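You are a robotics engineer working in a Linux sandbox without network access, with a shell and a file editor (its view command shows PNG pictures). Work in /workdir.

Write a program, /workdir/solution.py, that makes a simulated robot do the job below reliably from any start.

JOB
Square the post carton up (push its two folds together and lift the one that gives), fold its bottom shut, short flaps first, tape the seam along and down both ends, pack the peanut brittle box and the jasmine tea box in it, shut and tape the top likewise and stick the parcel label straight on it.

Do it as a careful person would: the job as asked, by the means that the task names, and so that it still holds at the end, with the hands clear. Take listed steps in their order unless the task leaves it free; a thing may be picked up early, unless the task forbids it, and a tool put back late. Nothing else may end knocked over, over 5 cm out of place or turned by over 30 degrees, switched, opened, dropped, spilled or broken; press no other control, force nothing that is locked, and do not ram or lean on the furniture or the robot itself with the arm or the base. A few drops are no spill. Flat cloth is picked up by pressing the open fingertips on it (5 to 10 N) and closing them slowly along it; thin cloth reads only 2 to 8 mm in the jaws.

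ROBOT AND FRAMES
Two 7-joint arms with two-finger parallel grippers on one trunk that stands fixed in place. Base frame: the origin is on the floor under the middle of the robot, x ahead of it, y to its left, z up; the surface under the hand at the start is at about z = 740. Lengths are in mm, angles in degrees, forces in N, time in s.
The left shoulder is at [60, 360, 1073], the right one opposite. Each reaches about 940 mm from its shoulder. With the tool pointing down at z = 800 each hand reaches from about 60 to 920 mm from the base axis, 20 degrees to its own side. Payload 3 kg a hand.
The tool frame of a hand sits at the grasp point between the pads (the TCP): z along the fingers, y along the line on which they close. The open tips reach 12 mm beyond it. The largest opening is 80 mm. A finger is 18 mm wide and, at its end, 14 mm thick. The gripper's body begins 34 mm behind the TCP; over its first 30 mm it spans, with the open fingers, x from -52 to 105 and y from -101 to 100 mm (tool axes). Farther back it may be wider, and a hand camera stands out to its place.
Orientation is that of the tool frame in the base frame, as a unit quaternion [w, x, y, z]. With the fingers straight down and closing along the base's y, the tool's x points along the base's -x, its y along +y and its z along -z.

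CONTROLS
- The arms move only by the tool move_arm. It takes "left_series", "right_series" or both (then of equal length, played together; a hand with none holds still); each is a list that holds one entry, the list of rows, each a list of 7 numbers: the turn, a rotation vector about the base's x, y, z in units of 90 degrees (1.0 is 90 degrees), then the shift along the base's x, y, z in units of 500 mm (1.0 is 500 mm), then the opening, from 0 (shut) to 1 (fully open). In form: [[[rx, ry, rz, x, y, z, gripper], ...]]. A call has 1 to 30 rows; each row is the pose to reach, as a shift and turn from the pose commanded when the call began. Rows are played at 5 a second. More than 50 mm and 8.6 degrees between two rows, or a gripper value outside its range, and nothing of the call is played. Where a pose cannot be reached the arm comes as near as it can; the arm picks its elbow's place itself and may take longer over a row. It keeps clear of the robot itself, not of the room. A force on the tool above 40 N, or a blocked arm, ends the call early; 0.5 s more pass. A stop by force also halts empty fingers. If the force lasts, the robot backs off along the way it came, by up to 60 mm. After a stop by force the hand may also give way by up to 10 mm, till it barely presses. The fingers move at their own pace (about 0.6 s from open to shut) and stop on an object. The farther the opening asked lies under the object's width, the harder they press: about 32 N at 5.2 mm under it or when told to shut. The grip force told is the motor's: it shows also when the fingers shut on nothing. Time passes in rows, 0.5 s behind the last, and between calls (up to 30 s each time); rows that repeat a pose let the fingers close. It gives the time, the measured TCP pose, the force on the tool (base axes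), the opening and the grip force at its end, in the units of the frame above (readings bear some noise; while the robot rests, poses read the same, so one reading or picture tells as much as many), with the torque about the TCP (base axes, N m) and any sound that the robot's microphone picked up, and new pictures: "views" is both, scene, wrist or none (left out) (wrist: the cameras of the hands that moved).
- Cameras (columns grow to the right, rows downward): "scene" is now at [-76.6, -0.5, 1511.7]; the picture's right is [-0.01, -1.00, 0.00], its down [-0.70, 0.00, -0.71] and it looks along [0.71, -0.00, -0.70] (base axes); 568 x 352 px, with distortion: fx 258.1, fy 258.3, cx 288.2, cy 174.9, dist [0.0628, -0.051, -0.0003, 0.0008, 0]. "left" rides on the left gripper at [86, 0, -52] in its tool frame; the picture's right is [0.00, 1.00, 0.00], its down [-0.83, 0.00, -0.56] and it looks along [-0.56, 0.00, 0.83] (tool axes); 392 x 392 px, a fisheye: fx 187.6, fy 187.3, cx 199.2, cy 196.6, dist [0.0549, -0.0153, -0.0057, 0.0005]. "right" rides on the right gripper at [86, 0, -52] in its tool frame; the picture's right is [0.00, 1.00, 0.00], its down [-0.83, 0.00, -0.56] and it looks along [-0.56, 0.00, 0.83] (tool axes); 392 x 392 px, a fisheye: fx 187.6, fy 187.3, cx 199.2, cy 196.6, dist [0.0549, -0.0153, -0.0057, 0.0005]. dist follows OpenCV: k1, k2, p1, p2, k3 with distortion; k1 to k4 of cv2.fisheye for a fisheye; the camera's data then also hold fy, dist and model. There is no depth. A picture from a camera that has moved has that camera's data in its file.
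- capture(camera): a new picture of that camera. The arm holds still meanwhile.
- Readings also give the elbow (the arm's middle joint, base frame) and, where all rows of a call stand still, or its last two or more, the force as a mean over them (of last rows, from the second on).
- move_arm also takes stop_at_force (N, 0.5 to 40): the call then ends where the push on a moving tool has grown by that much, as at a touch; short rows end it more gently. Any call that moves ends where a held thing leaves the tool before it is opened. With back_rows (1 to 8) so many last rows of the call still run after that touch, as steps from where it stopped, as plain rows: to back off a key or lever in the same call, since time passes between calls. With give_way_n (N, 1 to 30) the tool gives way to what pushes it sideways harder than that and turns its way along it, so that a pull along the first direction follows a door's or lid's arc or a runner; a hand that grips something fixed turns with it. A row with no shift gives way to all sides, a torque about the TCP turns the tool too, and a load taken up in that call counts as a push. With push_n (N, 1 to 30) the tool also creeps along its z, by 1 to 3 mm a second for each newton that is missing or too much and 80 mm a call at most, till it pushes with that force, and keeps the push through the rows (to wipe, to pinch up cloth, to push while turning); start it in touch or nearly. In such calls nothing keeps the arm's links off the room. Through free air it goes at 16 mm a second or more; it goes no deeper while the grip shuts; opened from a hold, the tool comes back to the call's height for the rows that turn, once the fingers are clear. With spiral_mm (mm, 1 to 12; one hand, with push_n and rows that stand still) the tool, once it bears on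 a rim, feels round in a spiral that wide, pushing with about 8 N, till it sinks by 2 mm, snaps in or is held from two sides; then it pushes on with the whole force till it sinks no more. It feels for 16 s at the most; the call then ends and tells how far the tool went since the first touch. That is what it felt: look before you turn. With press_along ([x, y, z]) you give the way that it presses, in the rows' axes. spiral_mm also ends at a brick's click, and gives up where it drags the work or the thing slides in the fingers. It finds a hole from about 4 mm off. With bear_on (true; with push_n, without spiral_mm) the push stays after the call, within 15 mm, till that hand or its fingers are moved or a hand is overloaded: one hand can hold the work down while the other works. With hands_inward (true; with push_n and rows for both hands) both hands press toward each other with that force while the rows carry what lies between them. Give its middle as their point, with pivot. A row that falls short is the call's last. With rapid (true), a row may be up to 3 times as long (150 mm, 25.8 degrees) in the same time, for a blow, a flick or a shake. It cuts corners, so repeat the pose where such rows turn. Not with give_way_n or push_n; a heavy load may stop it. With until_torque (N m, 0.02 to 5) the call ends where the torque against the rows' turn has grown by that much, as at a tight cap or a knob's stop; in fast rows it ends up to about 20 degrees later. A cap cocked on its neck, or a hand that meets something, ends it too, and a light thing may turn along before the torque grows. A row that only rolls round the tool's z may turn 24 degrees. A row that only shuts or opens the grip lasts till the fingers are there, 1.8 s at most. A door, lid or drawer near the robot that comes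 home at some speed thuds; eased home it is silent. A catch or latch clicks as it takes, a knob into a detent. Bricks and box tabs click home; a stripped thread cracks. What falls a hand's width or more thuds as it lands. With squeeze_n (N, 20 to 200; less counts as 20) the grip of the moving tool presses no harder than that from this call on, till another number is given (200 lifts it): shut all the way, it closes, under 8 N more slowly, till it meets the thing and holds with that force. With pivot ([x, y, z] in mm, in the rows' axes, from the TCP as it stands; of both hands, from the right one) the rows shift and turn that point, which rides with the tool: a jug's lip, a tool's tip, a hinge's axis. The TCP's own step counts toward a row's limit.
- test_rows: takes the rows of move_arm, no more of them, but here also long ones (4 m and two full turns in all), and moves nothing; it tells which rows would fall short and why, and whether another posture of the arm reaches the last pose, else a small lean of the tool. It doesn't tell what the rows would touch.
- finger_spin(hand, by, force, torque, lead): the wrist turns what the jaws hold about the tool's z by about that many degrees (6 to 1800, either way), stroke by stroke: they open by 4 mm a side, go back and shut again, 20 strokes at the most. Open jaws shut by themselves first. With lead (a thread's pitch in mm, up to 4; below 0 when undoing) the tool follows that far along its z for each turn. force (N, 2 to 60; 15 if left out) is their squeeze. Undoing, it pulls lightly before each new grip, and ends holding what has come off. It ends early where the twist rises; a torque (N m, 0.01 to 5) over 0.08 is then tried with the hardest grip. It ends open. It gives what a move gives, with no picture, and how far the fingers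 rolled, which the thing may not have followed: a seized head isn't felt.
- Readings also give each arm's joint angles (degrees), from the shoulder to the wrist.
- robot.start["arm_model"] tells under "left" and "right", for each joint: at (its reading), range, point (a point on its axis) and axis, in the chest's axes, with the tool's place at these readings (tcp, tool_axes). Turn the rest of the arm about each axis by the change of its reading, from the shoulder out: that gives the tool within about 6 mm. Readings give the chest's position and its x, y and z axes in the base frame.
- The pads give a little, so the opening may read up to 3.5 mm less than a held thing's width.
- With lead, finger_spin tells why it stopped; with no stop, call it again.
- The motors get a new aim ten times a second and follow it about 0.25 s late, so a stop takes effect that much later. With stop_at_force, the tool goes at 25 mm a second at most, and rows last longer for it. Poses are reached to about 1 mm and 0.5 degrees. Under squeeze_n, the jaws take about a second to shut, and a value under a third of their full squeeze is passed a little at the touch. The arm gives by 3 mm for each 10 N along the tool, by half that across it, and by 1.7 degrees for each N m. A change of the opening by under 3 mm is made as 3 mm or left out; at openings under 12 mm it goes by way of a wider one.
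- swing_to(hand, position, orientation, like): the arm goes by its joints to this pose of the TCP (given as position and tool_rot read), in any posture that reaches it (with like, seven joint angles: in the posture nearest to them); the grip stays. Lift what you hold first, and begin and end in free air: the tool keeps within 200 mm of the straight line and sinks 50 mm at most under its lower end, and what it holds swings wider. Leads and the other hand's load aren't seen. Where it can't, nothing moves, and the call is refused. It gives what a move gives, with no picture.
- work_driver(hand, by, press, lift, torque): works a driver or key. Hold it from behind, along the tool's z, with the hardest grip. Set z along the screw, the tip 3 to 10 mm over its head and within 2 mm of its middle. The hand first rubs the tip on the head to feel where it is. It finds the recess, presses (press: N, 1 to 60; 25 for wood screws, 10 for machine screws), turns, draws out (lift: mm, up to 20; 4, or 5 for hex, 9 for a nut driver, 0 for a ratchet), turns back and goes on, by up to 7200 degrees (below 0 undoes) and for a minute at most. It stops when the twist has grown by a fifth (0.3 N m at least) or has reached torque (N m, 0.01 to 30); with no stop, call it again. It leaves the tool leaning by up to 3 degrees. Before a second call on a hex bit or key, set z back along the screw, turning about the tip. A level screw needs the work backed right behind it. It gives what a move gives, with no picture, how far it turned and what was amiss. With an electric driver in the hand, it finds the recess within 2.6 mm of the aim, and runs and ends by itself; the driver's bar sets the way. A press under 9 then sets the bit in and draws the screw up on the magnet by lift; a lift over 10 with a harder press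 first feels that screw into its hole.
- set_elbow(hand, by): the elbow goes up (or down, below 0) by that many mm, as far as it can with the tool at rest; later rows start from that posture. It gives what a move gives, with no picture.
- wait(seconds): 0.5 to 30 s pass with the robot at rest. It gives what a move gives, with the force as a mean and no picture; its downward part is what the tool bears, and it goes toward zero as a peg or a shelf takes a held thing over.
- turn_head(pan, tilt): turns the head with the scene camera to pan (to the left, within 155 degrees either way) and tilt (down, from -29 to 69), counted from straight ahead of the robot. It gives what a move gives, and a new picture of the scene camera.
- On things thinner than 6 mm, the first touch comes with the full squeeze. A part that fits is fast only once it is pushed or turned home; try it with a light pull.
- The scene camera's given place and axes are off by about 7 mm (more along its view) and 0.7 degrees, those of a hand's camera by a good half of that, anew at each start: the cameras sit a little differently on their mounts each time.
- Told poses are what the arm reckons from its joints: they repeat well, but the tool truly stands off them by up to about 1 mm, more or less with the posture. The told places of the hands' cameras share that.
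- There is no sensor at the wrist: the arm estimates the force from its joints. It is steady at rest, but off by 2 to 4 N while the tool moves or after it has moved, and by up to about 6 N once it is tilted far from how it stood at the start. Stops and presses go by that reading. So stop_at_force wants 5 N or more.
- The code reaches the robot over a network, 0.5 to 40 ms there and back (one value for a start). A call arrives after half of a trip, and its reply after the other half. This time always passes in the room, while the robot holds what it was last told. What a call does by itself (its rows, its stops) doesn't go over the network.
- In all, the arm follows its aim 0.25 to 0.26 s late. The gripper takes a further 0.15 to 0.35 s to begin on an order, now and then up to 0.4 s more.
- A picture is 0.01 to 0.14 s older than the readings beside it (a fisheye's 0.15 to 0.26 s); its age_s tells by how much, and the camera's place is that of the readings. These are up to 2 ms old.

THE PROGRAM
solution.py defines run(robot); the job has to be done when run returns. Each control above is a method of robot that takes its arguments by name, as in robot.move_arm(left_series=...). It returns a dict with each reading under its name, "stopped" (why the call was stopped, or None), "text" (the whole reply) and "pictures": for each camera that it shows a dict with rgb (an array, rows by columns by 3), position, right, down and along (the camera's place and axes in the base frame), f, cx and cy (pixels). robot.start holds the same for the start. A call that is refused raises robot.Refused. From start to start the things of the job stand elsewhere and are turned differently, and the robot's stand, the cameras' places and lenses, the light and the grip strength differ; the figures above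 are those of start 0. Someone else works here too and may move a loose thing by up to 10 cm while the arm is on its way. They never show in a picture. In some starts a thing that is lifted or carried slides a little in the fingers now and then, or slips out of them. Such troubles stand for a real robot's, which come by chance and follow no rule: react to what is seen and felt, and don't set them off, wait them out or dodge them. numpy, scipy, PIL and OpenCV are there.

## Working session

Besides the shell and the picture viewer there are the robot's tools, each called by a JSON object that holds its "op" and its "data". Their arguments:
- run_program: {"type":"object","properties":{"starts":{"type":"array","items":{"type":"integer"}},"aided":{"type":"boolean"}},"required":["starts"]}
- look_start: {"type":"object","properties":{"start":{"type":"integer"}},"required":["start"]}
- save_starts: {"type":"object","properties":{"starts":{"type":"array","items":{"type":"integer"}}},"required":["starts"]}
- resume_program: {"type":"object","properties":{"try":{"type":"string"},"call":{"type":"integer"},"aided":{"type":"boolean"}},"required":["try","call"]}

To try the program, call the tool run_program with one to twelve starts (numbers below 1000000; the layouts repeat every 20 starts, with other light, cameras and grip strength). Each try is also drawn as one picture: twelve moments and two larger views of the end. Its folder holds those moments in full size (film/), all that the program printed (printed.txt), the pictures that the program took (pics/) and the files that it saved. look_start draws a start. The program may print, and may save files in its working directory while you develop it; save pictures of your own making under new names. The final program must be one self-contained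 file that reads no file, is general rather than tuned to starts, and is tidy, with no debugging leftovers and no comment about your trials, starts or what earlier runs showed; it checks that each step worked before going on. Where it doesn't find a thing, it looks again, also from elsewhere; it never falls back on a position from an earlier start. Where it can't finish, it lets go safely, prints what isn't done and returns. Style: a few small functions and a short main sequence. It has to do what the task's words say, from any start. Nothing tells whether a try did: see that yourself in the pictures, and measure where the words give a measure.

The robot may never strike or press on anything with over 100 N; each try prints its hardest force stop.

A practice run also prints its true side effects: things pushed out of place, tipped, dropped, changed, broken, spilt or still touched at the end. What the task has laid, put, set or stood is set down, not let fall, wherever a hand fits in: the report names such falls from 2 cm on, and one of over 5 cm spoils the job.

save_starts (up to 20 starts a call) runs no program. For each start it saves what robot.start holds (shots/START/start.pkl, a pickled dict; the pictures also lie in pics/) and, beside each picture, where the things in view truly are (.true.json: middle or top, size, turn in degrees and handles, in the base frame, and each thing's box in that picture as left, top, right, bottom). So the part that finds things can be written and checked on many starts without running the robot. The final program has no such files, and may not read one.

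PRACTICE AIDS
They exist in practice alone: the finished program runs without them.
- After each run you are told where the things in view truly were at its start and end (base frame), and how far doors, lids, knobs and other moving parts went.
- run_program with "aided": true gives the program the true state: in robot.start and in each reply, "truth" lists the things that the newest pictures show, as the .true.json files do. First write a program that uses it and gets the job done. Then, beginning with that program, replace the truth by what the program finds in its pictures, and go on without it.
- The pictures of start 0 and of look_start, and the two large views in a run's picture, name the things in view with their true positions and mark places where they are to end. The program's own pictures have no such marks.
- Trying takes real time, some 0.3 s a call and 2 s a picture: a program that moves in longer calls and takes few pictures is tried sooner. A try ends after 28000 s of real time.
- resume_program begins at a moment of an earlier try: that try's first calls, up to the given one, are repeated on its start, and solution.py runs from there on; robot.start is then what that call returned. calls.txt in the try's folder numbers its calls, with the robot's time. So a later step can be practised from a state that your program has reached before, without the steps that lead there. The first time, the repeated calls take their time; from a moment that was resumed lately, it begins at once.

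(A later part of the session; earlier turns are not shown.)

```bash
cd /workdir/src; sed -n 380,744p d_steps.py
```

```text
    if misplaced():
        gun, place = take_gun(arms, eyes), gun_place(eyes, at_work)
        arms.rise("right", 810, step=6)
        arms.go(right=[opened(at_height(gun_grasp(place._replace(yaw=yaw)), 810), 0)
                       for yaw in ((gun.yaw + place.yaw) / 2, place.yaw)], step=20, swivel=5)
        lay_gun_down(arms, eyes, place)
        if misplaced():
            raise Failed("the gun does not lie in its place")


# ---------------------------------------------------------------- taping

def gun_pose(box, sag, x, z, slope):
    """The right hand's pose with the roller's axis at that place and the gun pointing at that slope."""
    head = -box.along * cos(slope) + Z * sin(slope)
    gun = np.column_stack([head, np.cross(-box.across, head), -box.across])
    return box.at(x, 0, z) + gun @ (GRIP - ROLLER), gun @ turn(Y, -sag) @ DOWN, 0


def tilting(box, gun, lowest):
    """The poses that turn a lying gun head down beside the carton, with its nose low over the table."""
    (start, flat, _), (end, steep, _) = gun_grasp(gun), shifted(gun_pose(box, 0, 20, 0, -100), -box.across * 170)
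    whole, poses = Rotation.from_matrix(steep @ flat.T).as_rotvec(), []
    for t in np.linspace(0, 1, 12):
        rotation = Rotation.from_rotvec(whole * t).as_matrix() @ flat
        height = TABLE + np.interp(t, [0.45, 0.8], [lowest, 30]) - (rotation @ NOSE)[2]
        poses.append(within_reach("right", at_height((start + (end - start) * t ** 2, rotation, 0), height)))
    return poses


def bring_gun(arms, eyes, box):
    """Holds the gun head down behind the far wall. Returns the angle by which it has sagged in the jaws on the way.
    Weak jaws cannot hold it level, so the table bears its nose until it is steep."""
    gun = take_gun(arms, eyes)
    lying = eyes.handle_distance()
    if arms.pose["left"][0][2] > box.hinge + 60:
        raise Failed("the left hand had to leave the seam for a look")
    arms.go(right=tilting(box, gun, 1), step=30, swivel=6)
    note("gun")
    arms.go(right=[shifted(gun_pose(box, 0, 60, 50, -100), -box.across * 140), gun_pose(box, 0, 138, 50, -100)],
            step=30)
    arms.go(right=gun_pose(box, 0, 138, -54, -100), step=10, hold=1, stop_at_force=15)
    sag = bearing((LENS[0], lying - eyes.handle_distance()))
    note("sag", lying, sag)
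    if abs(sag) > 9:
        raise Failed("the gun has slid in the fingers")
    return sag


def hold_side(arms, box):
    """The left hand leaves the seam to the gun and bears on the flap beside it."""
    def beside(lift):
        return put((9, 0, TIP), from_side(box.along, 1, 45), box.at(10, 60, 1.75 + lift), 80)

    held = arms.pose["left"]
    arms.go(left=[shifted(held, Z * 20 - box.along * 20), shifted(held, Z * 90 - box.along * 60 + box.across * 140)],
            step=20)
    arms.swing("left", shifted(beside(70), box.across * 90), POSTURE["hold side"])
    arms.go(left=beside(10), step=20)
    arms.go(left=beside(-5), step=2, hold=1)
    arms.bear_down("left", HOLDING)


def tape(arms, eyes, box):
    """Up the far wall, along the seam, down the near wall, and cut. The gun gives sideways, the more the weaker the
    jaws are, so the roller's path lies inside the carton's outline. It goes wide round the near corner, where it would
    jam, and feels for the near wall. The gun points straight at that wall, or the push would twist it in the jaws."""
    def roll(path, step, hold=1):
        arms.go_through(HOLDING, right=[gun_at(*point) for point in path], step=step, swivel=2, hold=hold)

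    gun_at = partial(gun_pose, box, bring_gun(arms, eyes, box))
    deepest = np.interp(arms.state["right_gripper_force"], [22, 36], [102, 112])
    upward = (134, -54, -100), (119, -54, -100), (113, -45, -103), (107, -28, -110), (103, -6, -110), (102, 6, -110)
    roll([(max(x, deepest), z, slope) for x, z, slope in upward] + [(97, 10.5, -110), (70, 9, -118)], step=4)
    hold_side(arms, box)
    roll([(0, 6, -130), (-95, 5, -137), (-110, 8, -139), (-124, 12, -148), (-135, 4, -165)], step=5, hold=0)
    arms.move(right=gun_at(-138, -9, -178), step=5, swivel=2, hold=1)       # as far as the robot's body lets it
    wall = -105 - arms.touch("right", gun_at(-105, -9, -178))
    note("wall", wall)
    roll([(wall + 5, -9, -178), (wall + 9, -56, -168)], step=3)
    roll([(wall + 5, -57, -138), (wall + 3, -57, -127)], step=40)
    roll([(wall - 30, -58, -127)], step=4, hold=0)
    place = gun_place(eyes, True)
    arms.go(right=[shifted(gun_at(-150, -45, -115), -box.across * 140), *tilting(box, place, 15)[::-1]],
            step=30, swivel=6)
    note("gun")
    lay_gun_down(arms, eyes, place)
    arms.go(left=shifted(arms.pose["left"], Z * 60 + box.across * 40), step=20)
    park(arms, "left")


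def seal(arms, eyes, goal):
    move_gun(arms, eyes, at_work=True)
    if not eyes.taped():
        tape(arms, eyes, shut(arms, eyes, goal))
        if not eyes.taped():
            raise Failed("the tape has not taken")


# ---------------------------------------------------------------- turning over

def both(poses):
    """Turns a list of poses of both hands into a list for each hand."""
    return {hand: [pose[hand] for pose in poses] for hand in HANDS}


def roll_onto_end(arms, eyes, goal):
    """Clamps the long walls between the hands and rolls the carton onto its far end."""
    def hands(point, yaw, roll=0, gap=-7.0):
        along, across = heading(yaw)
        return {hand: put((0, 0, TIP), turn(across, roll) @ from_side(along, side, 0),
                          point + across * side * (WIDTH / 2 + BOARD + gap), 44) for hand, side in zip(HANDS, (1, -1))}

    def rolled(roll):
        level = (start + (end - start) * roll / 90) * vec(1, 1, 0)
        point = level + Z * (TABLE + 183.5 * sin(roll) + 152 * cos(roll) + 18)
        return hands(point, box.yaw + (goal[1] - box.yaw) * roll / 90, roll)

    box, along = eyes.standing(), heading(goal[1])[0]
    start, end = box.at(-70, 0, -25), goal[0] + along * 57 + Z * (TABLE + 183.5)
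    for hand, pose in hands(start + Z * 150, box.yaw, gap=50).items():
        arms.swing(hand, pose, POSTURE[hand + " clamp"])
    arms.go(step=25, **hands(start, box.yaw, gap=14))
    arms.go(step=3, hold=1, **hands(start, box.yaw))
    arms.go(step=12, swivel=4, **both([rolled(a) for a in range(0, 91, 10)]))
    arms.go(step=3, hold=1, **hands(end, goal[1], 90))
    arms.go(step=4, **hands(end, goal[1], 90, 14))
    arms.go(**both([hands(end + Z * 20, goal[1], 90, 40), hands(end + Z * 170, goal[1], 90, 70)]))
    park(arms, *HANDS)
    eyes.ended = vec(*(goal[0] + along * 31)[:2], goal[1])
    eyes.on_end()


def tip_upright(arms, eyes, goal):
    """Takes the carton from its end by the left flap and stands it on its bottom."""
    def tipped(angle, clear):
        level = (point + (rim - point) * angle / 90) * vec(1, 1, 0)
        rotation = turn(Z, (goal[1] - yaw) * angle / 90) @ turn(across, angle) @ hold
        return level + Z * (TABLE + 168 * sin(angle) + 113.5 * cos(angle) + clear), rotation, 0

    middle, yaw, flap = eyes.on_end()
    along, across = heading(yaw)
    hold = tool(along, -across)
    point = middle - along * (DEPTH / 2 + FLAP - 10) + across * (SIDE - 65 * sin(flap)) + Z * (TABLE + 113.5)
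    rim = goal[0] + heading(goal[1])[1] * SIDE
    park(arms, "right")
    pinch_flap(arms, (point, hold, 40), Z * 120 - along * 50, POSTURE["pinch side"])
    arms.go(left=[tipped(a, 30) for a in range(0, 91, 15)], step=25, swivel=6)
    set_carton_down(arms, tipped(90, 0))
    eyes.standing(Carton(*goal, UPRIGHT))


# ---------------------------------------------------------------- packing

def on_long_flaps(box, angles, radius, face, pitch, lift=0, away=0):
    """Both hands on the inner (face 1) or outer (-1) faces of the long flaps, which are folded in by these angles."""
    poses = {}
    for hand, side, angle in zip(HANDS, (1, -1), angles):
        overhang = 17 * np.tan(np.radians(max(0, 90 - pitch + angle))) if face > 0 else 0
        gap = face * (BOARD / 2 + overhang + away)
        y, z = SIDE - radius * sin(angle) - gap * cos(angle), radius * cos(angle) - gap * sin(angle)
        poses[hand] = put((9 * face, 0, TIP), from_side(box.along, side, pitch), box.at(0, side * y, z + lift), 80)
    return poses


def spread_flaps(arms, eyes):
    """Bends the long flaps outward, so that a hand fits into the carton."""
    box = eyes.standing()
    start = vec(*box.flaps[:2])
    for hand, pose in on_long_flaps(box, (-30, -30), 58, 1, 62, lift=150).items():
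        arms.swing(hand, pose, POSTURE[hand + " spread"])
    arms.go(step=20, **both([on_long_flaps(box, start, 58, 1, 62, lift, 8) for lift in (60, 0)]))
    arms.go(step=6, hold=4, **both([on_long_flaps(box, angles, 58, 1, 62) for angles in np.linspace(start, -64, 12)]))
    arms.go(step=10, **both([on_long_flaps(box, (a, a), 58, 1, 62) for a in (-55, -45, -35, -25)]))
    arms.go(**on_long_flaps(box, (-25, -25), 58, 1, 62, 120))
    park(arms, "left")
    if max(eyes.standing(box.folded(left=-30, right=-30)).flaps[:2]) > -18:
        raise Failed("the flaps do not stay spread")


def raise_flaps(arms, eyes):
    """Pushes the spread flaps back upright."""
    box = eyes.standing()
    start = vec(*box.flaps[:2])
    for hand, pose in on_long_flaps(box, start, 62, -1, 35, 130, 40).items():
        arms.swing(hand, pose, POSTURE[hand + " clamp"])
    arms.go(step=20, **on_long_flaps(box, start, 62, -1, 35, 0, 20))
    arms.go(step=6, hold=4, **both([on_long_flaps(box, angles, 62, -1, 35) for angles in np.linspace(start, 3.5, 8)]))
    arms.go(**both([on_long_flaps(box, (0, 0), 62, -1, 35, 0, 40), on_long_flaps(box, (0, 0), 62, -1, 35, 160, 80)]))
    park(arms, *HANDS)
    if min(eyes.standing(box.folded(left=-9, right=-9)).flaps[:2]) < -20:
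        raise Failed("the flaps do not stay up")


PACKING_YAW = -4                    # turned so, the carton suits the left wrist
INSET, ASIDE, LEAN = 1, -3, 20      # a grasp with which the hand and its camera just fit into the carton


def grasps(goods, depths=(INSET,), tilts=(0,), asides=(ASIDE,), leans=(LEAN,)):
    """Grasps across a box, each from both sides; the one that is easier to reach comes first."""
    for depth, tilt, aside, lean in product(depths, tilts, asides, leans):
        pair = [(goods.middle + lengthwise * aside + Z * (TABLE + goods.size[2] - depth),
                 turn(lengthwise, tilt) @ leaning(closing, lean), goods.size[1] + 20)
                for lengthwise, closing in (heading(goods.yaw), heading(goods.yaw + 180))]
        yield from sorted(pair, key=partial(stretch, "left"))


def ease(others, grasp):
    """The room and the reach that a grasp leaves, as far as they matter."""
    return min(room(grasp, others), 755 - stretch("left", grasp), 20)


def handiest(goods, others):
    return max(grasps(goods), key=partial(ease, others))


def carton_block(middle, yaw):
    return Thing(middle, yaw, (228, 234, 176))


def take_goods(arms, name, grasp):
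    width = KINDS[name].size[1]
    arms.swing("left", at_height(grasp, 990), overhand("left", grasp))
    arms.go(left=shifted(grasp, Z * 35), step=25)
    arms.go(left=grasp, step=5, stop_at_force=10)
    arms.take("left", name, width - 8, width + 2, (width - 4, width - 7))
    note("goods", name)


def free_place(eyes, goods, grasp, others):
    """The nearest place where a box will be easy to take, and the grasp as it will be there."""
    options = product(grid(np.arange(380, 760, 15), np.arange(40, 340, 15), 0).reshape(-1, 3), (0, -45, 45, -90, 90))
    for middle, angle in sorted(options, key=lambda option: norm(option[0] - goods.middle) + abs(option[1])):
        moved = Thing(middle, goods.yaw + angle, goods.size)
        release = middle + turn(Z, angle) @ (grasp[0] - goods.middle), turn(Z, angle) @ grasp[1], grasp[2]
        if (middle[0] > np.polyval(eyes.front, middle[1]) + 65
                and min(other.gap(moved.outline()) for other in others) > 40
                and ease(others, release) > 10 and ease(others, handiest(moved, others)) >= 20):
            return moved, release
    raise Failed("there is no free place for a box")


def make_room(arms, eyes, name, carton, coming=()):
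    """Moves a box to where the hand fits round it, now and when the coming blocks stand too. Returns the grasp there.
    A grasp by its top edges alone keeps the hand above its neighbours."""
    others = eyes.obstacles(name) + [carton]
    later = [*others, *coming]
    for _ in range(3):
        goods = eyes.thing(name)
        if ease(later, handiest(goods, later)) > 10:
            return handiest(goods, later)
        asides = vec(0, -0.15, 0.15, -0.3, 0.3, -0.42, 0.42) * goods.size[0]
        grasp = max(grasps(goods, (3, -5), (0, -6, 6), asides, (0, 15, 30)), key=lambda g: min(12, ease(others, g)))
        moved, release = free_place(eyes, goods, grasp, later)
        note("drag", name[:3], moved.middle - goods.middle, moved.yaw - goods.yaw, grasp[0] - goods.middle, grasp[1][2, 1:], ease(others, grasp))
        take_goods(arms, name, grasp)
        arms.go(left=[opened(shifted(pose, Z * 110), None) for pose in (grasp, release)], step=20, swivel=5)
        set_down(arms, "left", release)
        eyes.things[name] = moved
    raise Failed("there is no room for the hand round the " + name)


def clear_space(arms, eyes):
    """Chooses where the bottom and the top will be shut, and frees the boxes while the carton is still flat."""
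    if not eyes.places:
        eyes.places.update(bottom=working_place(eyes, 150), top=working_place(eyes, 178))
    note("work", eyes.places)
    flat = Thing(vec(*eyes.flat[:2], 0), eyes.flat[2], (252, 374, 10))
    for name in PEANUT, TEA:
        make_room(arms, eyes, name, flat, [carton_block(*eyes.places["top"])])
    park(arms, "left")


def pack(arms, eyes, name, floor):
    """Sets a box into the carton, that high above the table."""
    box, (_, width, height) = eyes.standing(), KINDS[name].size
    if eyes.on_carton(name, floor) is None:
        park(arms, "right")
        take_goods(arms, name, make_room(arms, eyes, name, carton_block(box.middle, box.yaw)))
        arms.rise("left", 1010, step=25)
        place = box.middle + box.across * ASIDE + Z * (TABLE + floor + height - INSET), leaning(-box.along, LEAN), None
        beside = shifted(at_height(place, 1010), box.across * 190)
        arms.swing("left", beside, POSTURE["pack"])
        arms.go(left=at_height(place, 975), step=25)
        note("goods", name)
        if all(arms.touch("left", shifted(place, -Z * 12), 6) > 27 for _ in range(3)):      # a jolt stops it only once
            raise Failed("the %s catches on something" % name)
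        arms.grip("left", width + 14)
        arms.go(left=[at_height(place, 975), beside], step=20)
        arms.swing("left", PARKED["left"], POSTURE["left parked"])
        if eyes.on_carton(name, floor) is None:
            raise Failed("the %s does not lie in the carton" % name)
    del eyes.things[name]


# ---------------------------------------------------------------- labelling

def take_label(arms, eyes):
    """Pinches the end that overhangs the feeder and peels the label off."""
    label = eyes.thing(LABEL)
    ahead = heading(label.yaw)[0]
    pinch = put((0, 0, TIP), pitched(ahead), label.middle - ahead * 39 + Z * (TABLE + label.size[2] + 8), 44)
    arms.swing("left", shifted(pinch, Z * 110 - ahead * 50), POSTURE["pinch label"])
    arms.go(left=shifted(pinch, -ahead * 35), step=20)
    arms.go(left=pinch, step=6, hold=1)
    arms.grip("left", 0)
    note("pinched")
    arms.go(left=opened(shifted(pinch, Z * 70 - ahead * 18), 0), step=4)
    arms.rise("left", 1000, step=15)
    note("up")
    bed = label.middle + grid(range(-25, 26, 5), range(-25, 26, 5), TABLE + label.size[2])
    if coloured(colours_at(eyes.picture("left"), bed), "white").mean() > 0.4:
        raise Failed("the label is still on its feeder")
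    park(arms, "left")


def lay_label(arms, box):
    """Sets the label's free end on the parcel, lays the rest down after it and draws the finger out from under it."""
    def laid(angle, lift=0):
        return box.at(39 - 84 * cos(angle), 28, 21.25 + 84 * sin(angle) + lift), pitched(box.along), 0

    arms.swing("left", laid(56, 50), POSTURE["stick label"])
    arms.go(left=laid(56), step=8, hold=1)
    note("first")
    arms.go(left=[laid(a) for a in np.linspace(52, 0, 14)], hold=2)
    arms.go(left=opened(shifted(laid(0), (box.along + Z) * 4.5), 12), hold=2)
    arms.go(left=shifted(arms.pose["left"], -box.along * 40), step=2, hold=1)
    arms.rise("left", 980)
    note("up")


def check_label(eyes):
    place = eyes.on_carton(LABEL, eyes.standing().hinge + BOARD / 2 - TABLE - KINDS[LABEL].size[2])
    note("label", place)
    if place is None or abs(place[2]) > 8:
        raise Failed("the label is not straight on the parcel")


def stick_label(arms, eyes):
    if arms.pose["left"][2] == 0:       # the fingers are still shut on it
        box = eyes.standing()
        park(arms, "right")
        lay_label(arms, box)
        park(arms, "left")
    check_label(eyes)


def press_label(arms, eyes):
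    """Presses the label down spot by spot; rubbing would drag the parcel. A dab may end early, by force."""
    def dab(x, opening):
        rotation = tool(box.along * sin(35) - Z * cos(35), box.across)
        return [put((9, 0, TIP), rotation, box.at(x, 28, lift), opening) for lift in (6, -1, -1, -1, 6)]

    box = eyes.standing()
    park(arms, "right")
    arms.swing("left", shifted(dab(0, 6)[0], Z * 100), POSTURE["hold seam"])
    for opening, xs in (6, range(50, -51, -10)), (44, range(-50, 51, 10)):
        arms.go(left=dab(xs[0], opening)[0], step=15, hold=3)
        for x in xs:
            arms.move(left=dab(x, opening), step=12)
    arms.rise("left", 980)
    note("done")
    park(arms, "left")
    check_label(eyes)
```

```bash
cd /workdir/src; cat e_main.py x_dev.py; cat c2_moving.py
```

```text
# ---------------------------------------------------------------- the job

def persist(arms, step, tries=7):
    """Whether a step worked. Each step begins with a look at how things stand, so it can be tried again."""
    for attempt in range(tries + 1):
        try:
            if attempt:
                back_off(arms)
            if attempt < tries:
                step()
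                return True
        except (Failed, arms.robot.Refused, cv2.error) as trouble:
            print("Backing off:", trouble)
    return False


def job(arms, eyes):
    """The steps, in their order."""
    places = eyes.places
    return [
        ("look round", lambda: (eyes.calibrate(), eyes.survey())),
        ("move the gun out of the way", lambda: move_gun(arms, eyes, at_work=True)),
        ("make room for the work", lambda: clear_space(arms, eyes)),
        ("square the carton up", lambda: square_up(arms, eyes)),
        ("stand it bottom up", lambda: stand_up(arms, eyes, places["bottom"])),
        ("shut and tape the bottom", lambda: seal(arms, eyes, places["bottom"])),
        ("roll the carton onto its end", lambda: roll_onto_end(arms, eyes, places["top"])),
        ("stand it upright", lambda: tip_upright(arms, eyes, (places["top"][0], PACKING_YAW))),
        ("spread its flaps", lambda: spread_flaps(arms, eyes)),
        ("pack the " + PEANUT, lambda: pack(arms, eyes, PEANUT, BOARD)),
        ("pack the " + TEA, lambda: pack(arms, eyes, TEA, BOARD + KINDS[PEANUT].size[2])),
        ("raise the flaps", lambda: raise_flaps(arms, eyes)),
        ("turn the carton for taping", lambda: recentre(arms, eyes, places["top"])),
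        ("shut and tape the top", lambda: seal(arms, eyes, places["top"])),
        ("put the gun back", lambda: move_gun(arms, eyes, at_work=False)),
        ("take the label", lambda: take_label(arms, eyes)),
        ("stick it on", lambda: stick_label(arms, eyes)),
        ("press it down", lambda: press_label(arms, eyes)),
        ("clear the hands", lambda: park(arms, *HANDS)),
    ]


def run(robot):
    arms = Arms(robot)
    steps = job(arms, Eyes(arms))
    while steps and persist(arms, steps[0][1]):
        del steps[0]
    if steps:
        print("Not done:", "; ".join(name for name, _ in steps))


# ================================================================ development harness
import pickle, base64, traceback, time
np.set_printoptions(precision=1, suppress=True, linewidth=200)
NC=[0]; TRUTH={}; G={}; _print=print
def log(*a): _print('#%d'%NC[0],*a,file=open('log.txt','a'))
def print(*a): log(*a); _print('#%d'%NC[0],*[str(x)[:170] for x in a])
MODEL={'left': {'at': [-55.2, 20.85, 11.04, 97.83, -4.43, 61.74, -42.72], 'range': [[-164.0, 164.0], [-99.0, 99.0], [-164.0, 164.0], [6.0, 174.0], [-164.0, 164.0], [-33.0, 179.0], [-209.0, 119.0]], 'point': [[60.0, 360.0, 0.0], [60.0, 360.0, 0.0], [124.2, 452.3, 295.3], [180.3, 505.5, 266.5], [452.9, 766.3, 157.2], [452.9, 766.3, 157.2], [517.5, 826.0, 50.2]], 'axis': [[0.0, 0.0, -1.0], [-0.8212, 0.5707, 0.0], [-0.2031, -0.2922, -0.9345], [-0.7038, 0.7071, -0.0681], [-0.6467, -0.5981, 0.4733], [-0.679, 0.7341, -0.0001], [-0.0003, -0.0001, 1.0]], 'slides': [False, False, False, False, False, False, False], 'tcp': [517.6, 826.0, -49.8], 'tool_axes': [[-1.0, -0.0008, -0.0003], [-0.0008, 1.0, 0.0001], [0.0003, 0.0001, -1.0]]}, 'right': {'at': [11.96, 11.13, 4.69, 118.99, -1.18, 49.95, 17.31], 'range': [[-164.0, 164.0],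 [-99.0, 99.0], [-164.0, 164.0], [6.0, 174.0], [-164.0, 164.0], [-33.0, 179.0], [-209.0, 119.0]], 'point': [[60.0, -360.0, 0.0], [60.0, -360.0, 0.0], [119.7, -347.4, 310.1], [197.2, -324.1, 294.2], [528.9, -222.4, 110.1], [528.9, -222.4, 110.1], [612.9, -196.2, 3.1]], 'axis': [[0.0, 0.0, 1.0], [-0.2072, 0.9783, 0.0], [0.1888, 0.04, 0.9812], [-0.285, 0.9584, 0.0158], [0.7306, 0.2278, -0.6437], [-0.2977, 0.9547, 0.0], [-0.0002, -0.0001, -1.0]], 'slides': [False, False, False, False, False, False, False], 'tcp': [612.9, -196.2, -96.9], 'tool_axes': [[-1.0, -0.0002, 0.0002], [-0.0002, 1.0, -0.0001], [-0.0002, -0.0001, -1.0]]}}
class Spy:
    def __init__(s,r):
        s.r=r; s.start=r.start; s.Refused=r.Refused
        if 'arm_model' not in s.start: s.start['arm_model']=MODEL
        for t in r.start.get('truth') or []: TRUTH[t['name']]=t
    def __getattr__(s,n):
        def f(**k):
            NC[0]+=1; r=getattr(s.r,n)(**k)
            for t in r.get('truth') or []: TRUTH[t['name']]=dict(t,call=NC[0])
            if 'left_joint angles' in r:
                I=lambda k:[int(x) for x in r[k]]
                open('joints.txt','a').write('%d %s L %s %s F%s w%.1f R %s %s F%s w%.1f %s %s\n'%(NC[0],n,I('left_joint angles'),I('left_position'),I('left_wrist_force'),r['left_grip_width'],I('right_joint angles'),I('right_position'),I('right_wrist_force'),r['right_grip_width'],(r.get('stopped') or '')[:60],[v for k,v in r.items() if 'sound' in k] or ''))
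            return r
        return f
def fresh(): return {n:t for n,t in TRUTH.items() if t.get('call',0)>=NC[0]}
def note(tag,*a):
    arms=G['arms']
    if tag in('gun','goods'):
        h='right' if tag=='gun' else 'left'; arms.picture(h); g=fresh().get('red tape gun' if tag=='gun' else a[0]); p,R=arms.measured(h)
        log(tag,g and ((vec(*g['centre'])-p)@R,g.get('tilt')),arms.width(h),arms.state[h+'_gripper_force'])
    elif not a:
        arms.picture('left'); g=fresh().get(LABEL,{}); log(tag,arms.pose['left'][0],[g.get(k) for k in('centre','yaw','tilt','foot_top_z','size')],arms.state['left_wrist_force'],arms.width('left'))
    else: log(tag,*a)
_locate,_calibrate,_persist=locate,calibrate,persist
def locate(picture,shape,colour,guess,*a):
    v,q=_locate(picture,shape,colour,guess,*a); T=fresh(); t=''
    n={'yellow':PEANUT,'green':TEA,'red':'red tape gun','white':LABEL}.get(colour)
    if n in T: t=vec(*T[n]['centre'][:2],T[n]['yaw'])
    if not n:
        t=[T[k].get('top',T[k].get('centre'))[:2]+[T[k].get('yaw')] for k in('post carton inside','post carton') if k in T][:1]
        t+=[round(x['now']) for k,x in sorted(T.items()) if k.endswith(('bottom' if len(v)==8 and shape.args[0]>900 else 'top')+' flap') and len(v)>4]
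    log('  see',colour,picture['model'][:4],v,'%.2f'%q,t); return v,q
def calibrate(*a):
    r=_calibrate(*a); log('  cal',r[0],r[1],'%.2f'%r[2]); return r
def run(robot):
    arms=G['arms']=Arms(Spy(robot)); eyes=Eyes(arms); first=0
    if RESUME:
        first,state,pose,NC[0]=pickle.loads(base64.b64decode(RESUME)); eyes.__dict__.update(state); arms.pose=pose
        eyes.gun_home=eyes.gun_home and Thing(*eyes.gun_home)
        for k in 'things','box':
            v=getattr(eyes,k); setattr(eyes,k,{n:Thing(*t) for n,t in v.items()} if k=='things' else v and Carton(*v))
    for k,(name,step) in enumerate(job(arms,eyes)):
        if k<first: continue
        if k>LAST: break
        st={n:v for n,v in eyes.__dict__.items() if n!='arms'}; st['things']={n:tuple(t) for n,t in st['things'].items()}; st['box']=st['box'] and tuple(st['box']); st['gun_home']=st['gun_home'] and tuple(st['gun_home'])
        open('state%d.txt'%k,'w').write(base64.b64encode(pickle.dumps((k,st,arms.pose,NC[0]))).decode()); log('STEP',k,name)
        try:
            if not _persist(arms,step,TRIES): print('NOT DONE',name); return
        except Exception as e:
            print('NOT DONE',name,repr(e)); log(traceback.format_exc()); return
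    print('DONE',arms.state['time_s'])
# ---------------------------------------------------------------- moving about

def overhand(hand, pose):
    """A plain posture, elbow up, for a pose with the fingers more or less down."""
    side = 1 if hand == "left" else -1
    shoulder = -bearing(pose[0] - SHOULDER[hand])
    return [side * shoulder, 15, 0, 110, 0, 60, (side * (shoulder + bearing(pose[1][:, 1]) - 90) + 209) % 360 - 209]


def stretch(hand, pose):
    """How far the wrist is from the shoulder."""
    return norm(pose[0] - pose[1][:, 2] * 210 - SHOULDER[hand])


def within_reach(hand, pose):
    """The pose, drawn toward the shoulder at its height if it is too far for the arm."""
    return shifted(pose, unit((SHOULDER[hand] - pose[0]) * (1, 1, 0)) * max(0, stretch(hand, pose) - 745))


def at_height(pose, height):
    return shifted(pose, Z * (height - pose[0][2]))


def park(arms, *hands):
    for hand in hands:
        if norm(arms.pose[hand][0] - PARKED[hand][0]) > 5:
            if arms.pose[hand][0][2] < CLEAR:
                arms.move(**{hand: at_height(arms.pose[hand], CLEAR)})
            arms.swing(hand, PARKED[hand], POSTURE[hand + " parked"])


def set_down(arms, hand, grasp):
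    """Lowers what the hand holds till it stands, and lets go."""
    arms.go(step=20, **{hand: opened(shifted(grasp, Z * 15), None)})
    arms.move(step=3, stop_at_force=6, **{hand: opened(shifted(grasp, -Z * 5), None)})
    arms.grip(hand, grasp[2])


def back_off(arms):
    """Leaves the hands empty and out of the way."""
    arms.state = arms.robot.wait(seconds=1)
    for hand in "right", "left":
        if hand in arms.taken and arms.holds(hand):
            grasp, posture = arms.taken[hand]
            hanging = hand == "right" and arms.pose[hand][1][2, 2] > -0.5
            height = max(arms.pose[hand][0][2], 1220 if hanging else 1000)
            arms.move(step=25, **{hand: within_reach(hand, at_height(arms.pose[hand], height))})
            arms.swing(hand, opened(at_height(grasp, max(1000, grasp[0][2] + 40)), None), posture)
            set_down(arms, hand, grasp)
        arms.taken.pop(hand, None)
        if arms.pose[hand][0][2] < CLEAR:
            arms.move(step=10, **{hand: shifted(arms.pose[hand], -arms.pose[hand][1][:, 2] * 40)})
        park(arms, hand)


def leaning(along, angle):
    """Fingers down and closing along a line; the hand leans to the right of it, which raises its camera."""
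    return turn(along, angle) @ tool(-Z, along)


def from_side(along, side, pitch):
    """Pointing across the carton from its left (side 1) or right (-1), pitched down, the camera below."""
    return tool(-Z * sin(pitch) - np.cross(Z, along) * side * cos(pitch), along * side)


def pitched(ahead):
    """Closing vertically, and pitched to keep the hand's body off the table."""
    return tool(ahead - Z, Z)


def overlook(hand, point, roll=0):
    """A pose within reach from which the hand's camera looks down at a point of the floor plan."""
    way = (point - SHOULDER[hand])[:2]
    ahead, left = heading(bearing(way))
    back = max(130, norm(way) - 540)
    sight = ahead * back - Z * 320
    rotation = turn(sight, roll) @ turn(left, 24 - bearing((320, back))) @ tool(-Z, left)
    return put(LENS, rotation, point + Z * TABLE - sight, 80)


def room(pose, others):
    """How near the lowest points of the hand come to the other things."""
    rail = [(x, y, -34) for x in (-20, 20) for y in range(-100, 101, 10)]
    fingers = [(x, side * (pose[2] / 2 + y), z) for x in (-9, 9) for side in (-1, 1)
               for y, z in ((14, 12), (19, -2), (32, -20))]
    bracket = [(x, y, -40) for x in (-52, 60, 100) for y in (-16, 0, 16)]
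    wrist = [(44 * cos(a), 44 * sin(a), -105) for a in range(0, 360, 30)]
    points = pose[0] + np.array(rail + fingers + bracket + wrist) @ pose[1].T
    return min(other.gap(points) for other in others)


# ---------------------------------------------------------------- looking

TABLE_MIDDLE, TABLE_REACH = vec(650, -150), 650
CARTON_YAWS = range(-45, 46, 5)
LOOSE = vec(30, 30, 15)                                 # how far a fit may stray from its guess in x, y and yaw
GRIP, ROLLER = vec(-33, -17, 0), vec(141.5, -50.5, 0)   # in the gun's frame: x to its head, z up as it lies
NOSE = vec(-186, -45, 29)                               # its foremost lower corner, in the frame of the hand on it
HANDLE = 22.0                                           # its width


def gun_grasp(gun):
    return gun.middle + turn(Z, gun.yaw) @ GRIP + Z * (TABLE + 29), turn(Z, gun.yaw) @ DOWN, 50


class Eyes:
    """Finds things with the cameras and remembers where it saw them last."""

    def __init__(self, arms):
        self.arms, self.grey, self.mount = arms, {}, {}
        self.things, self.places, self.gun_home = {}, {}, None
        self.front = self.leaflet = None                # the lines that bound the free part of the table
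        self.flat = self.ended = self.box = None        # the carton lying, on its end and standing

    def picture(self, camera):
        picture = self.arms.picture(camera)
        picture["axes"] = np.array([picture[axis] for axis in ("right", "down", "along")])
        picture["left hand"] = self.arms.pose["left"][0]
        if camera not in self.grey:
            self.grey[camera] = table_grey(picture)
        return remounted(dict(picture, rgb=picture["rgb"] / self.grey[camera]), self.mount.get(camera, np.zeros(6)))

    def overview(self):
        park(self.arms, *HANDS)
        return self.picture("scene")

    def view(self, hand, pose, like=None):
        """The hand camera's picture from a pose."""
        self.arms.rise(hand, min(CLEAR, pose[0][2]) - 60)
        position, rotation, _ = self.arms.pose[hand]
        if norm(pose[0] - position) > 300 or Rotation.from_matrix(pose[1] @ rotation.T).magnitude() > 0.5:
            self.arms.swing(hand, pose, like or overhand(hand, pose))
        self.arms.go(hold=2, **{hand: pose})
        return self.picture(hand)

    def from_above(self, height, x, y, yaw):
        along, across = heading(yaw)
        pose = vec(x, y, height) - across * 70, leaning(along, 20), 80
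        return self.view("right", within_reach("right", pose), POSTURE["above"])

    def find(self, name, shape, colour, guess, spread, yaws, look):
        """Looks from near at where a thing should be; if it is not there, searches the table and looks again, at last
        from other places."""
        for aside in (0, 0), (0, 0), (0, -90), (80, 0), (-70, -60):
            values, share = locate(look(*guess[:2] + aside, guess[2]), shape, colour, guess, spread, 130, yaws)
            if share > 0.55 and norm(values[:2] - guess[:2]) < 40:
                return values
            if share <= 0.55:
                anywhere = np.r_[TABLE_MIDDLE, guess[2:]]
                values, share = locate(self.overview(), shape, colour, anywhere, spread, TABLE_REACH, yaws)
            if share > 0.55:
                guess = values
        raise Failed("the %s is not to be seen" % name)

    def calibrate(self):
        """The flat carton shows how each camera sits on its mount."""
        self.mount = {}
        self.arms.state = self.arms.robot.turn_head(pan=-10, tilt=47)
        mount, place = {}, vec(30, 30, 10, 0.1)
        anywhere = vec(*TABLE_MIDDLE, 0, 2)
        flat, _ = locate(self.overview(), lying_shape, "card", anywhere, place, TABLE_REACH, CARTON_YAWS)
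        for hand in HANDS:              # a camera's first picture gives its grey
            self.picture(hand)
        for camera in "right", "left", "scene":
            if camera == "scene":
                pictures, slack = [self.overview()], (5, 5, 9, 0.6, 0.6, 0.6)
            else:
                pictures = [self.view(camera, overlook(camera, vec(*flat[:2], 0), roll)) for roll in (-70, 0, 70)]
                slack = 3, 3, 5, 0.3, 0.3, 0.3
                park(self.arms, camera)
            if camera == "right":
                flat, _ = locate(pictures[1], lying_shape, "card", flat, place, 130, CARTON_YAWS)
            mount[camera], flat, share = calibrate(pictures, flat, np.r_[place, slack])
            if share < 0.7:
                raise Failed("the flat carton is not to be seen")
            place = np.full(4, 0.1)
        self.mount, self.flat = mount, flat

    def survey(self):
        scene = self.overview()
        self.front = edge_across(scene, np.arange(250, 580, 3), np.arange(-400, 250, 5), (0.5, 0.9))
        self.leaflet = edge_across(scene, np.arange(660, 1020, 3), np.arange(-420, -120, 5), (0.85, 1.15))
        for name, kind in KINDS.items():
            (x, y, yaw), share = locate(scene, partial(placed, kind.blocks), kind.colour, vec(*TABLE_MIDDLE, 0),
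                                        LOOSE, TABLE_REACH, kind.yaws)
            self.things[name] = Thing(vec(x, y, 0), yaw, kind.size)
            if share < 0.6:
                self.thing(name)

    def thing(self, name):
        def look(x, y, yaw):
            thing = Thing(vec(x, y, 0), yaw, kind.size)
            if name == GUN:
                return self.view("right", shifted(gun_grasp(thing), Z * 240))
            return self.view("left", overlook("left", thing.middle))

        kind, last = KINDS[name], self.things[name]
        x, y, yaw = self.find(name, partial(placed, kind.blocks), kind.colour, vec(*last.middle[:2], last.yaw),
                              LOOSE, kind.yaws, look)
        self.things[name] = Thing(vec(x, y, 0), yaw, kind.size)
        return self.things[name]

    def gun_in_place(self):
        """Whether the gun lies flat where it was left."""
        last, kind = self.things[GUN], KINDS[GUN]
        picture = self.view("right", shifted(gun_grasp(last), Z * 240))
        (x, y, yaw), share = locate(picture, partial(placed, kind.blocks), kind.colour, vec(*last.middle[:2], last.yaw),
                                    LOOSE, 130, kind.yaws)
        if share < 0.85 or norm(vec(x, y, 0) - last.middle) > 25 or abs(yaw - last.yaw) > 15:
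            return False
        self.things[GUN] = Thing(vec(x, y, 0), yaw, kind.size)
        return True

    def gun_anywhere(self):
        """The gun's position and rotation, however it lies: a look over the table, then from all round it."""
        def from_corners(x, y, reach):
            return [self.from_above(1120, x + a, y + b, 0) for a, b in product((-110, 110), (reach, -reach))]

        pictures = from_corners(590, -420, 170)
        x, y, _ = fallen_gun(pictures)[0]
        position, rotation, stray = fallen_gun(pictures + from_corners(np.clip(x, 500, 640), max(y, -650), 100))
        note("fallen", position, rotation[:, 0] * 100, rotation[:, 2] * 100, stray)
        if stray > 2.5:
            raise Failed("the gun is not to be seen")
        return position, rotation

    def obstacles(self, *but):
        """The blocks that the loose things and the label's feeder take up."""
        parts = {LABEL: [(0, 0, (114, 76, 75.5)), (26, 0, (120, 118, 75.5))],
                 GUN: [(-89, -17, (128, 24, 45)), (34, 10, (98, 98, 58)), (115, -35, (80, 56, 58))]}
        return [Thing(thing.middle + turn(Z, thing.yaw) @ (x, y, 0), thing.yaw, size)
                for name, thing in self.things.items() if name not in but
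                for x, y, size in parts.get(name, [(0, 0, thing.size)])]

    def lying(self):
        """The middle, yaw and skew of the carton on its side."""
        self.flat = self.find("carton", lying_shape, "card", self.flat, vec(30, 30, 10, 10),
                              CARTON_YAWS, partial(self.from_above, 1050))
        return vec(*self.flat[:2], 0), self.flat[2], self.flat[3]

    def on_end(self):
        """The middle, yaw and left flap's angle of the carton on its end."""
        self.ended = self.find("carton", on_end_shape, "card", vec(*self.ended[:3], 0, 0, 0, 0),
                               vec(30, 30, 10, 5, 5, 5, 5), CARTON_YAWS, partial(self.from_above, 1120))
        return vec(*self.ended[:2], 0), self.ended[2], self.ended[3]

    def standing(self, expected=None):
        box = self.box = expected or self.box
        guess = vec(*box.middle[:2], box.yaw, box.skew, *box.flaps)
        stiffness = 5 if min(box.flaps[:2]) > 75 else 1
        spread = np.r_[30, 30, 10, vec(3, 10, 10, 10, 10) / stiffness]
        x, y, yaw, skew, *flaps = self.find("carton", partial(standing_shape, box.hinge), "card", guess, spread,
                                            box.yaw + np.arange(-40, 41, 4), partial(self.from_above, box.hinge + 215))
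        self.box = Carton(vec(x, y, 0), yaw, box.hinge, skew, tuple(flaps))
        return self.box

    def on_carton(self, name, height):
        """Where a thing lies in or on the carton (x, y, yaw in its frame), or None."""
        kind, box = KINDS[name], self.box
        blocks = kind.blocks + np.outer((1, 0, 0, 0), Z * height)
        guess = vec(*box.middle[:2], 0)
        for aside in -90, 70:
            picture = self.from_above(box.hinge + 215, *box.at(aside, 0, 0)[:2], box.yaw)
            (x, y, yaw), share = locate(picture, partial(placed, blocks), kind.colour, guess, LOOSE, 90, kind.yaws)
            x, y, _ = (vec(x, y, 0) - box.middle) @ turn(Z, box.yaw)
            if share > 0.5 and abs(x) < LENGTH / 2 and abs(y) < WIDTH / 2:
                return x, y, yaw - box.yaw
        return None

    def taped(self):
        """Whether tape, which is redder than the card beside it, runs all along the seam and down both ends."""
        def redness(x, z, *offsets):
            points = [[box.at(end * x, offset + y, z) for y in range(-14, 15)] for offset in offsets]
            r, g, b = colours_at(picture, np.array(points)).mean(axis=(0, 1))
            return r * r / (g * b)

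        if min(self.box.flaps) < 75:
            return False
        box = self.standing(self.box.folded(left=90, right=90))
        for end in -1, 1:
            picture = self.view("right", (box.at(end * 130, 0, 200), tool(-Z, -end * box.across), 80))
            spots = [(x, 2) for x in range(10, 101, 15)] + [(END + 2, -12), (END + 2, -29)]
            note("taped", end, [round(float(redness(*s, 0) / redness(*s, -48, 48)), 2) for s in spots + [(END + 2, -49)]])
            if any(redness(*spot, 0) < 1.15 * redness(*spot, -48, 48) for spot in spots):
                return False
        return True

    def handle_distance(self):
        """How far the gun's handle is from the right camera, going by how wide it looks."""
        picture = self.picture("right")
        window = grid(np.arange(-8, 9, 2), np.arange(-30, 30, 0.1), 40) @ self.arms.measured("right")[1].T
        r, g, _ = colours_at(picture, picture["position"] + window).T
        return 40 * HANDLE / max(1, np.median(np.sum(r > 1.8 * g, axis=1)) / 10)


# ---------------------------------------------------------------- choosing places

def slabs(*rectangles):
    """Points that fill level rectangles (x from, x to, y from, y to, height)."""
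    def span(low, high):
        return np.linspace(low, high, (high - low) // 25 + 2)

    return np.vstack([grid(span(x0, x1), span(y0, y1), TABLE + z).reshape(-1, 3) for x0, x1, y0, y1, z in rectangles])


# What the carton and the hands sweep round the place where it is squared up, and round the one where it is packed.
SQUARING = slabs((-126, 126, -187, 187, 0), (-15, 15, -210, 279, 10), (-15, 15, -253, 295, 45),
                 (-100, 100, -221, 221, 47), (-15, 15, -260, 305, 62))
WORKING = slabs((-125, 125, -90, 90, 0), (-320, -100, 0, 103, 47), (-180, 20, 0, 158, 64), (-85, -55, -175, 175, 47))


def roomiest(eyes, sweep, wished, yaw, margins):
    """The place (middle, yaw) near the wished one where a sweep is clear of all things. The margins to be kept besides
    follow from its distances to the robot, the table's edge, the leaflet that stands at the back and the shoulders."""
    obstacles, sweep = eyes.obstacles(), sweep @ turn(Z, yaw).T

    def cost(middle):
        x, y, _ = middle
        gaps = [other.gap(middle + sweep) for other in obstacles]
        gaps += margins(x, x - np.polyval(eyes.front, y), np.polyval(eyes.leaflet, y - 60) - x,
                        *(norm((middle - SHOULDER[hand])[:2]) for hand in HANDS))
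        return sum(min(gap - 12, 0) ** 2 for gap in gaps) + norm(middle - wished) / 2

    return min(wished + grid(np.arange(-130, 71, 10), np.arange(-100, 131, 10), 0).reshape(-1, 3), key=cost), yaw


def squaring_place(eyes):
    return roomiest(eyes, SQUARING, vec(600, -290, 0), 0,
                    lambda robot, edge, leaflet, left, right: [edge - 70, leaflet - 136, 885 - left])


def working_place(eyes, behind):
    """A place for the standing carton that leaves the gun that much room between its middle and the leaflet."""
    def margins(robot, edge, leaflet, left, right):
        return [robot - 523, edge - 100, leaflet - behind, 830 - left, right - 482]

    middle, yaw = roomiest(eyes, WORKING, vec(595, -240, 0), 7, margins)
    return middle, yaw + np.clip((585 - middle[0]) / 8, 0, 6)   # near the robot, the right elbow needs the seam turned
```

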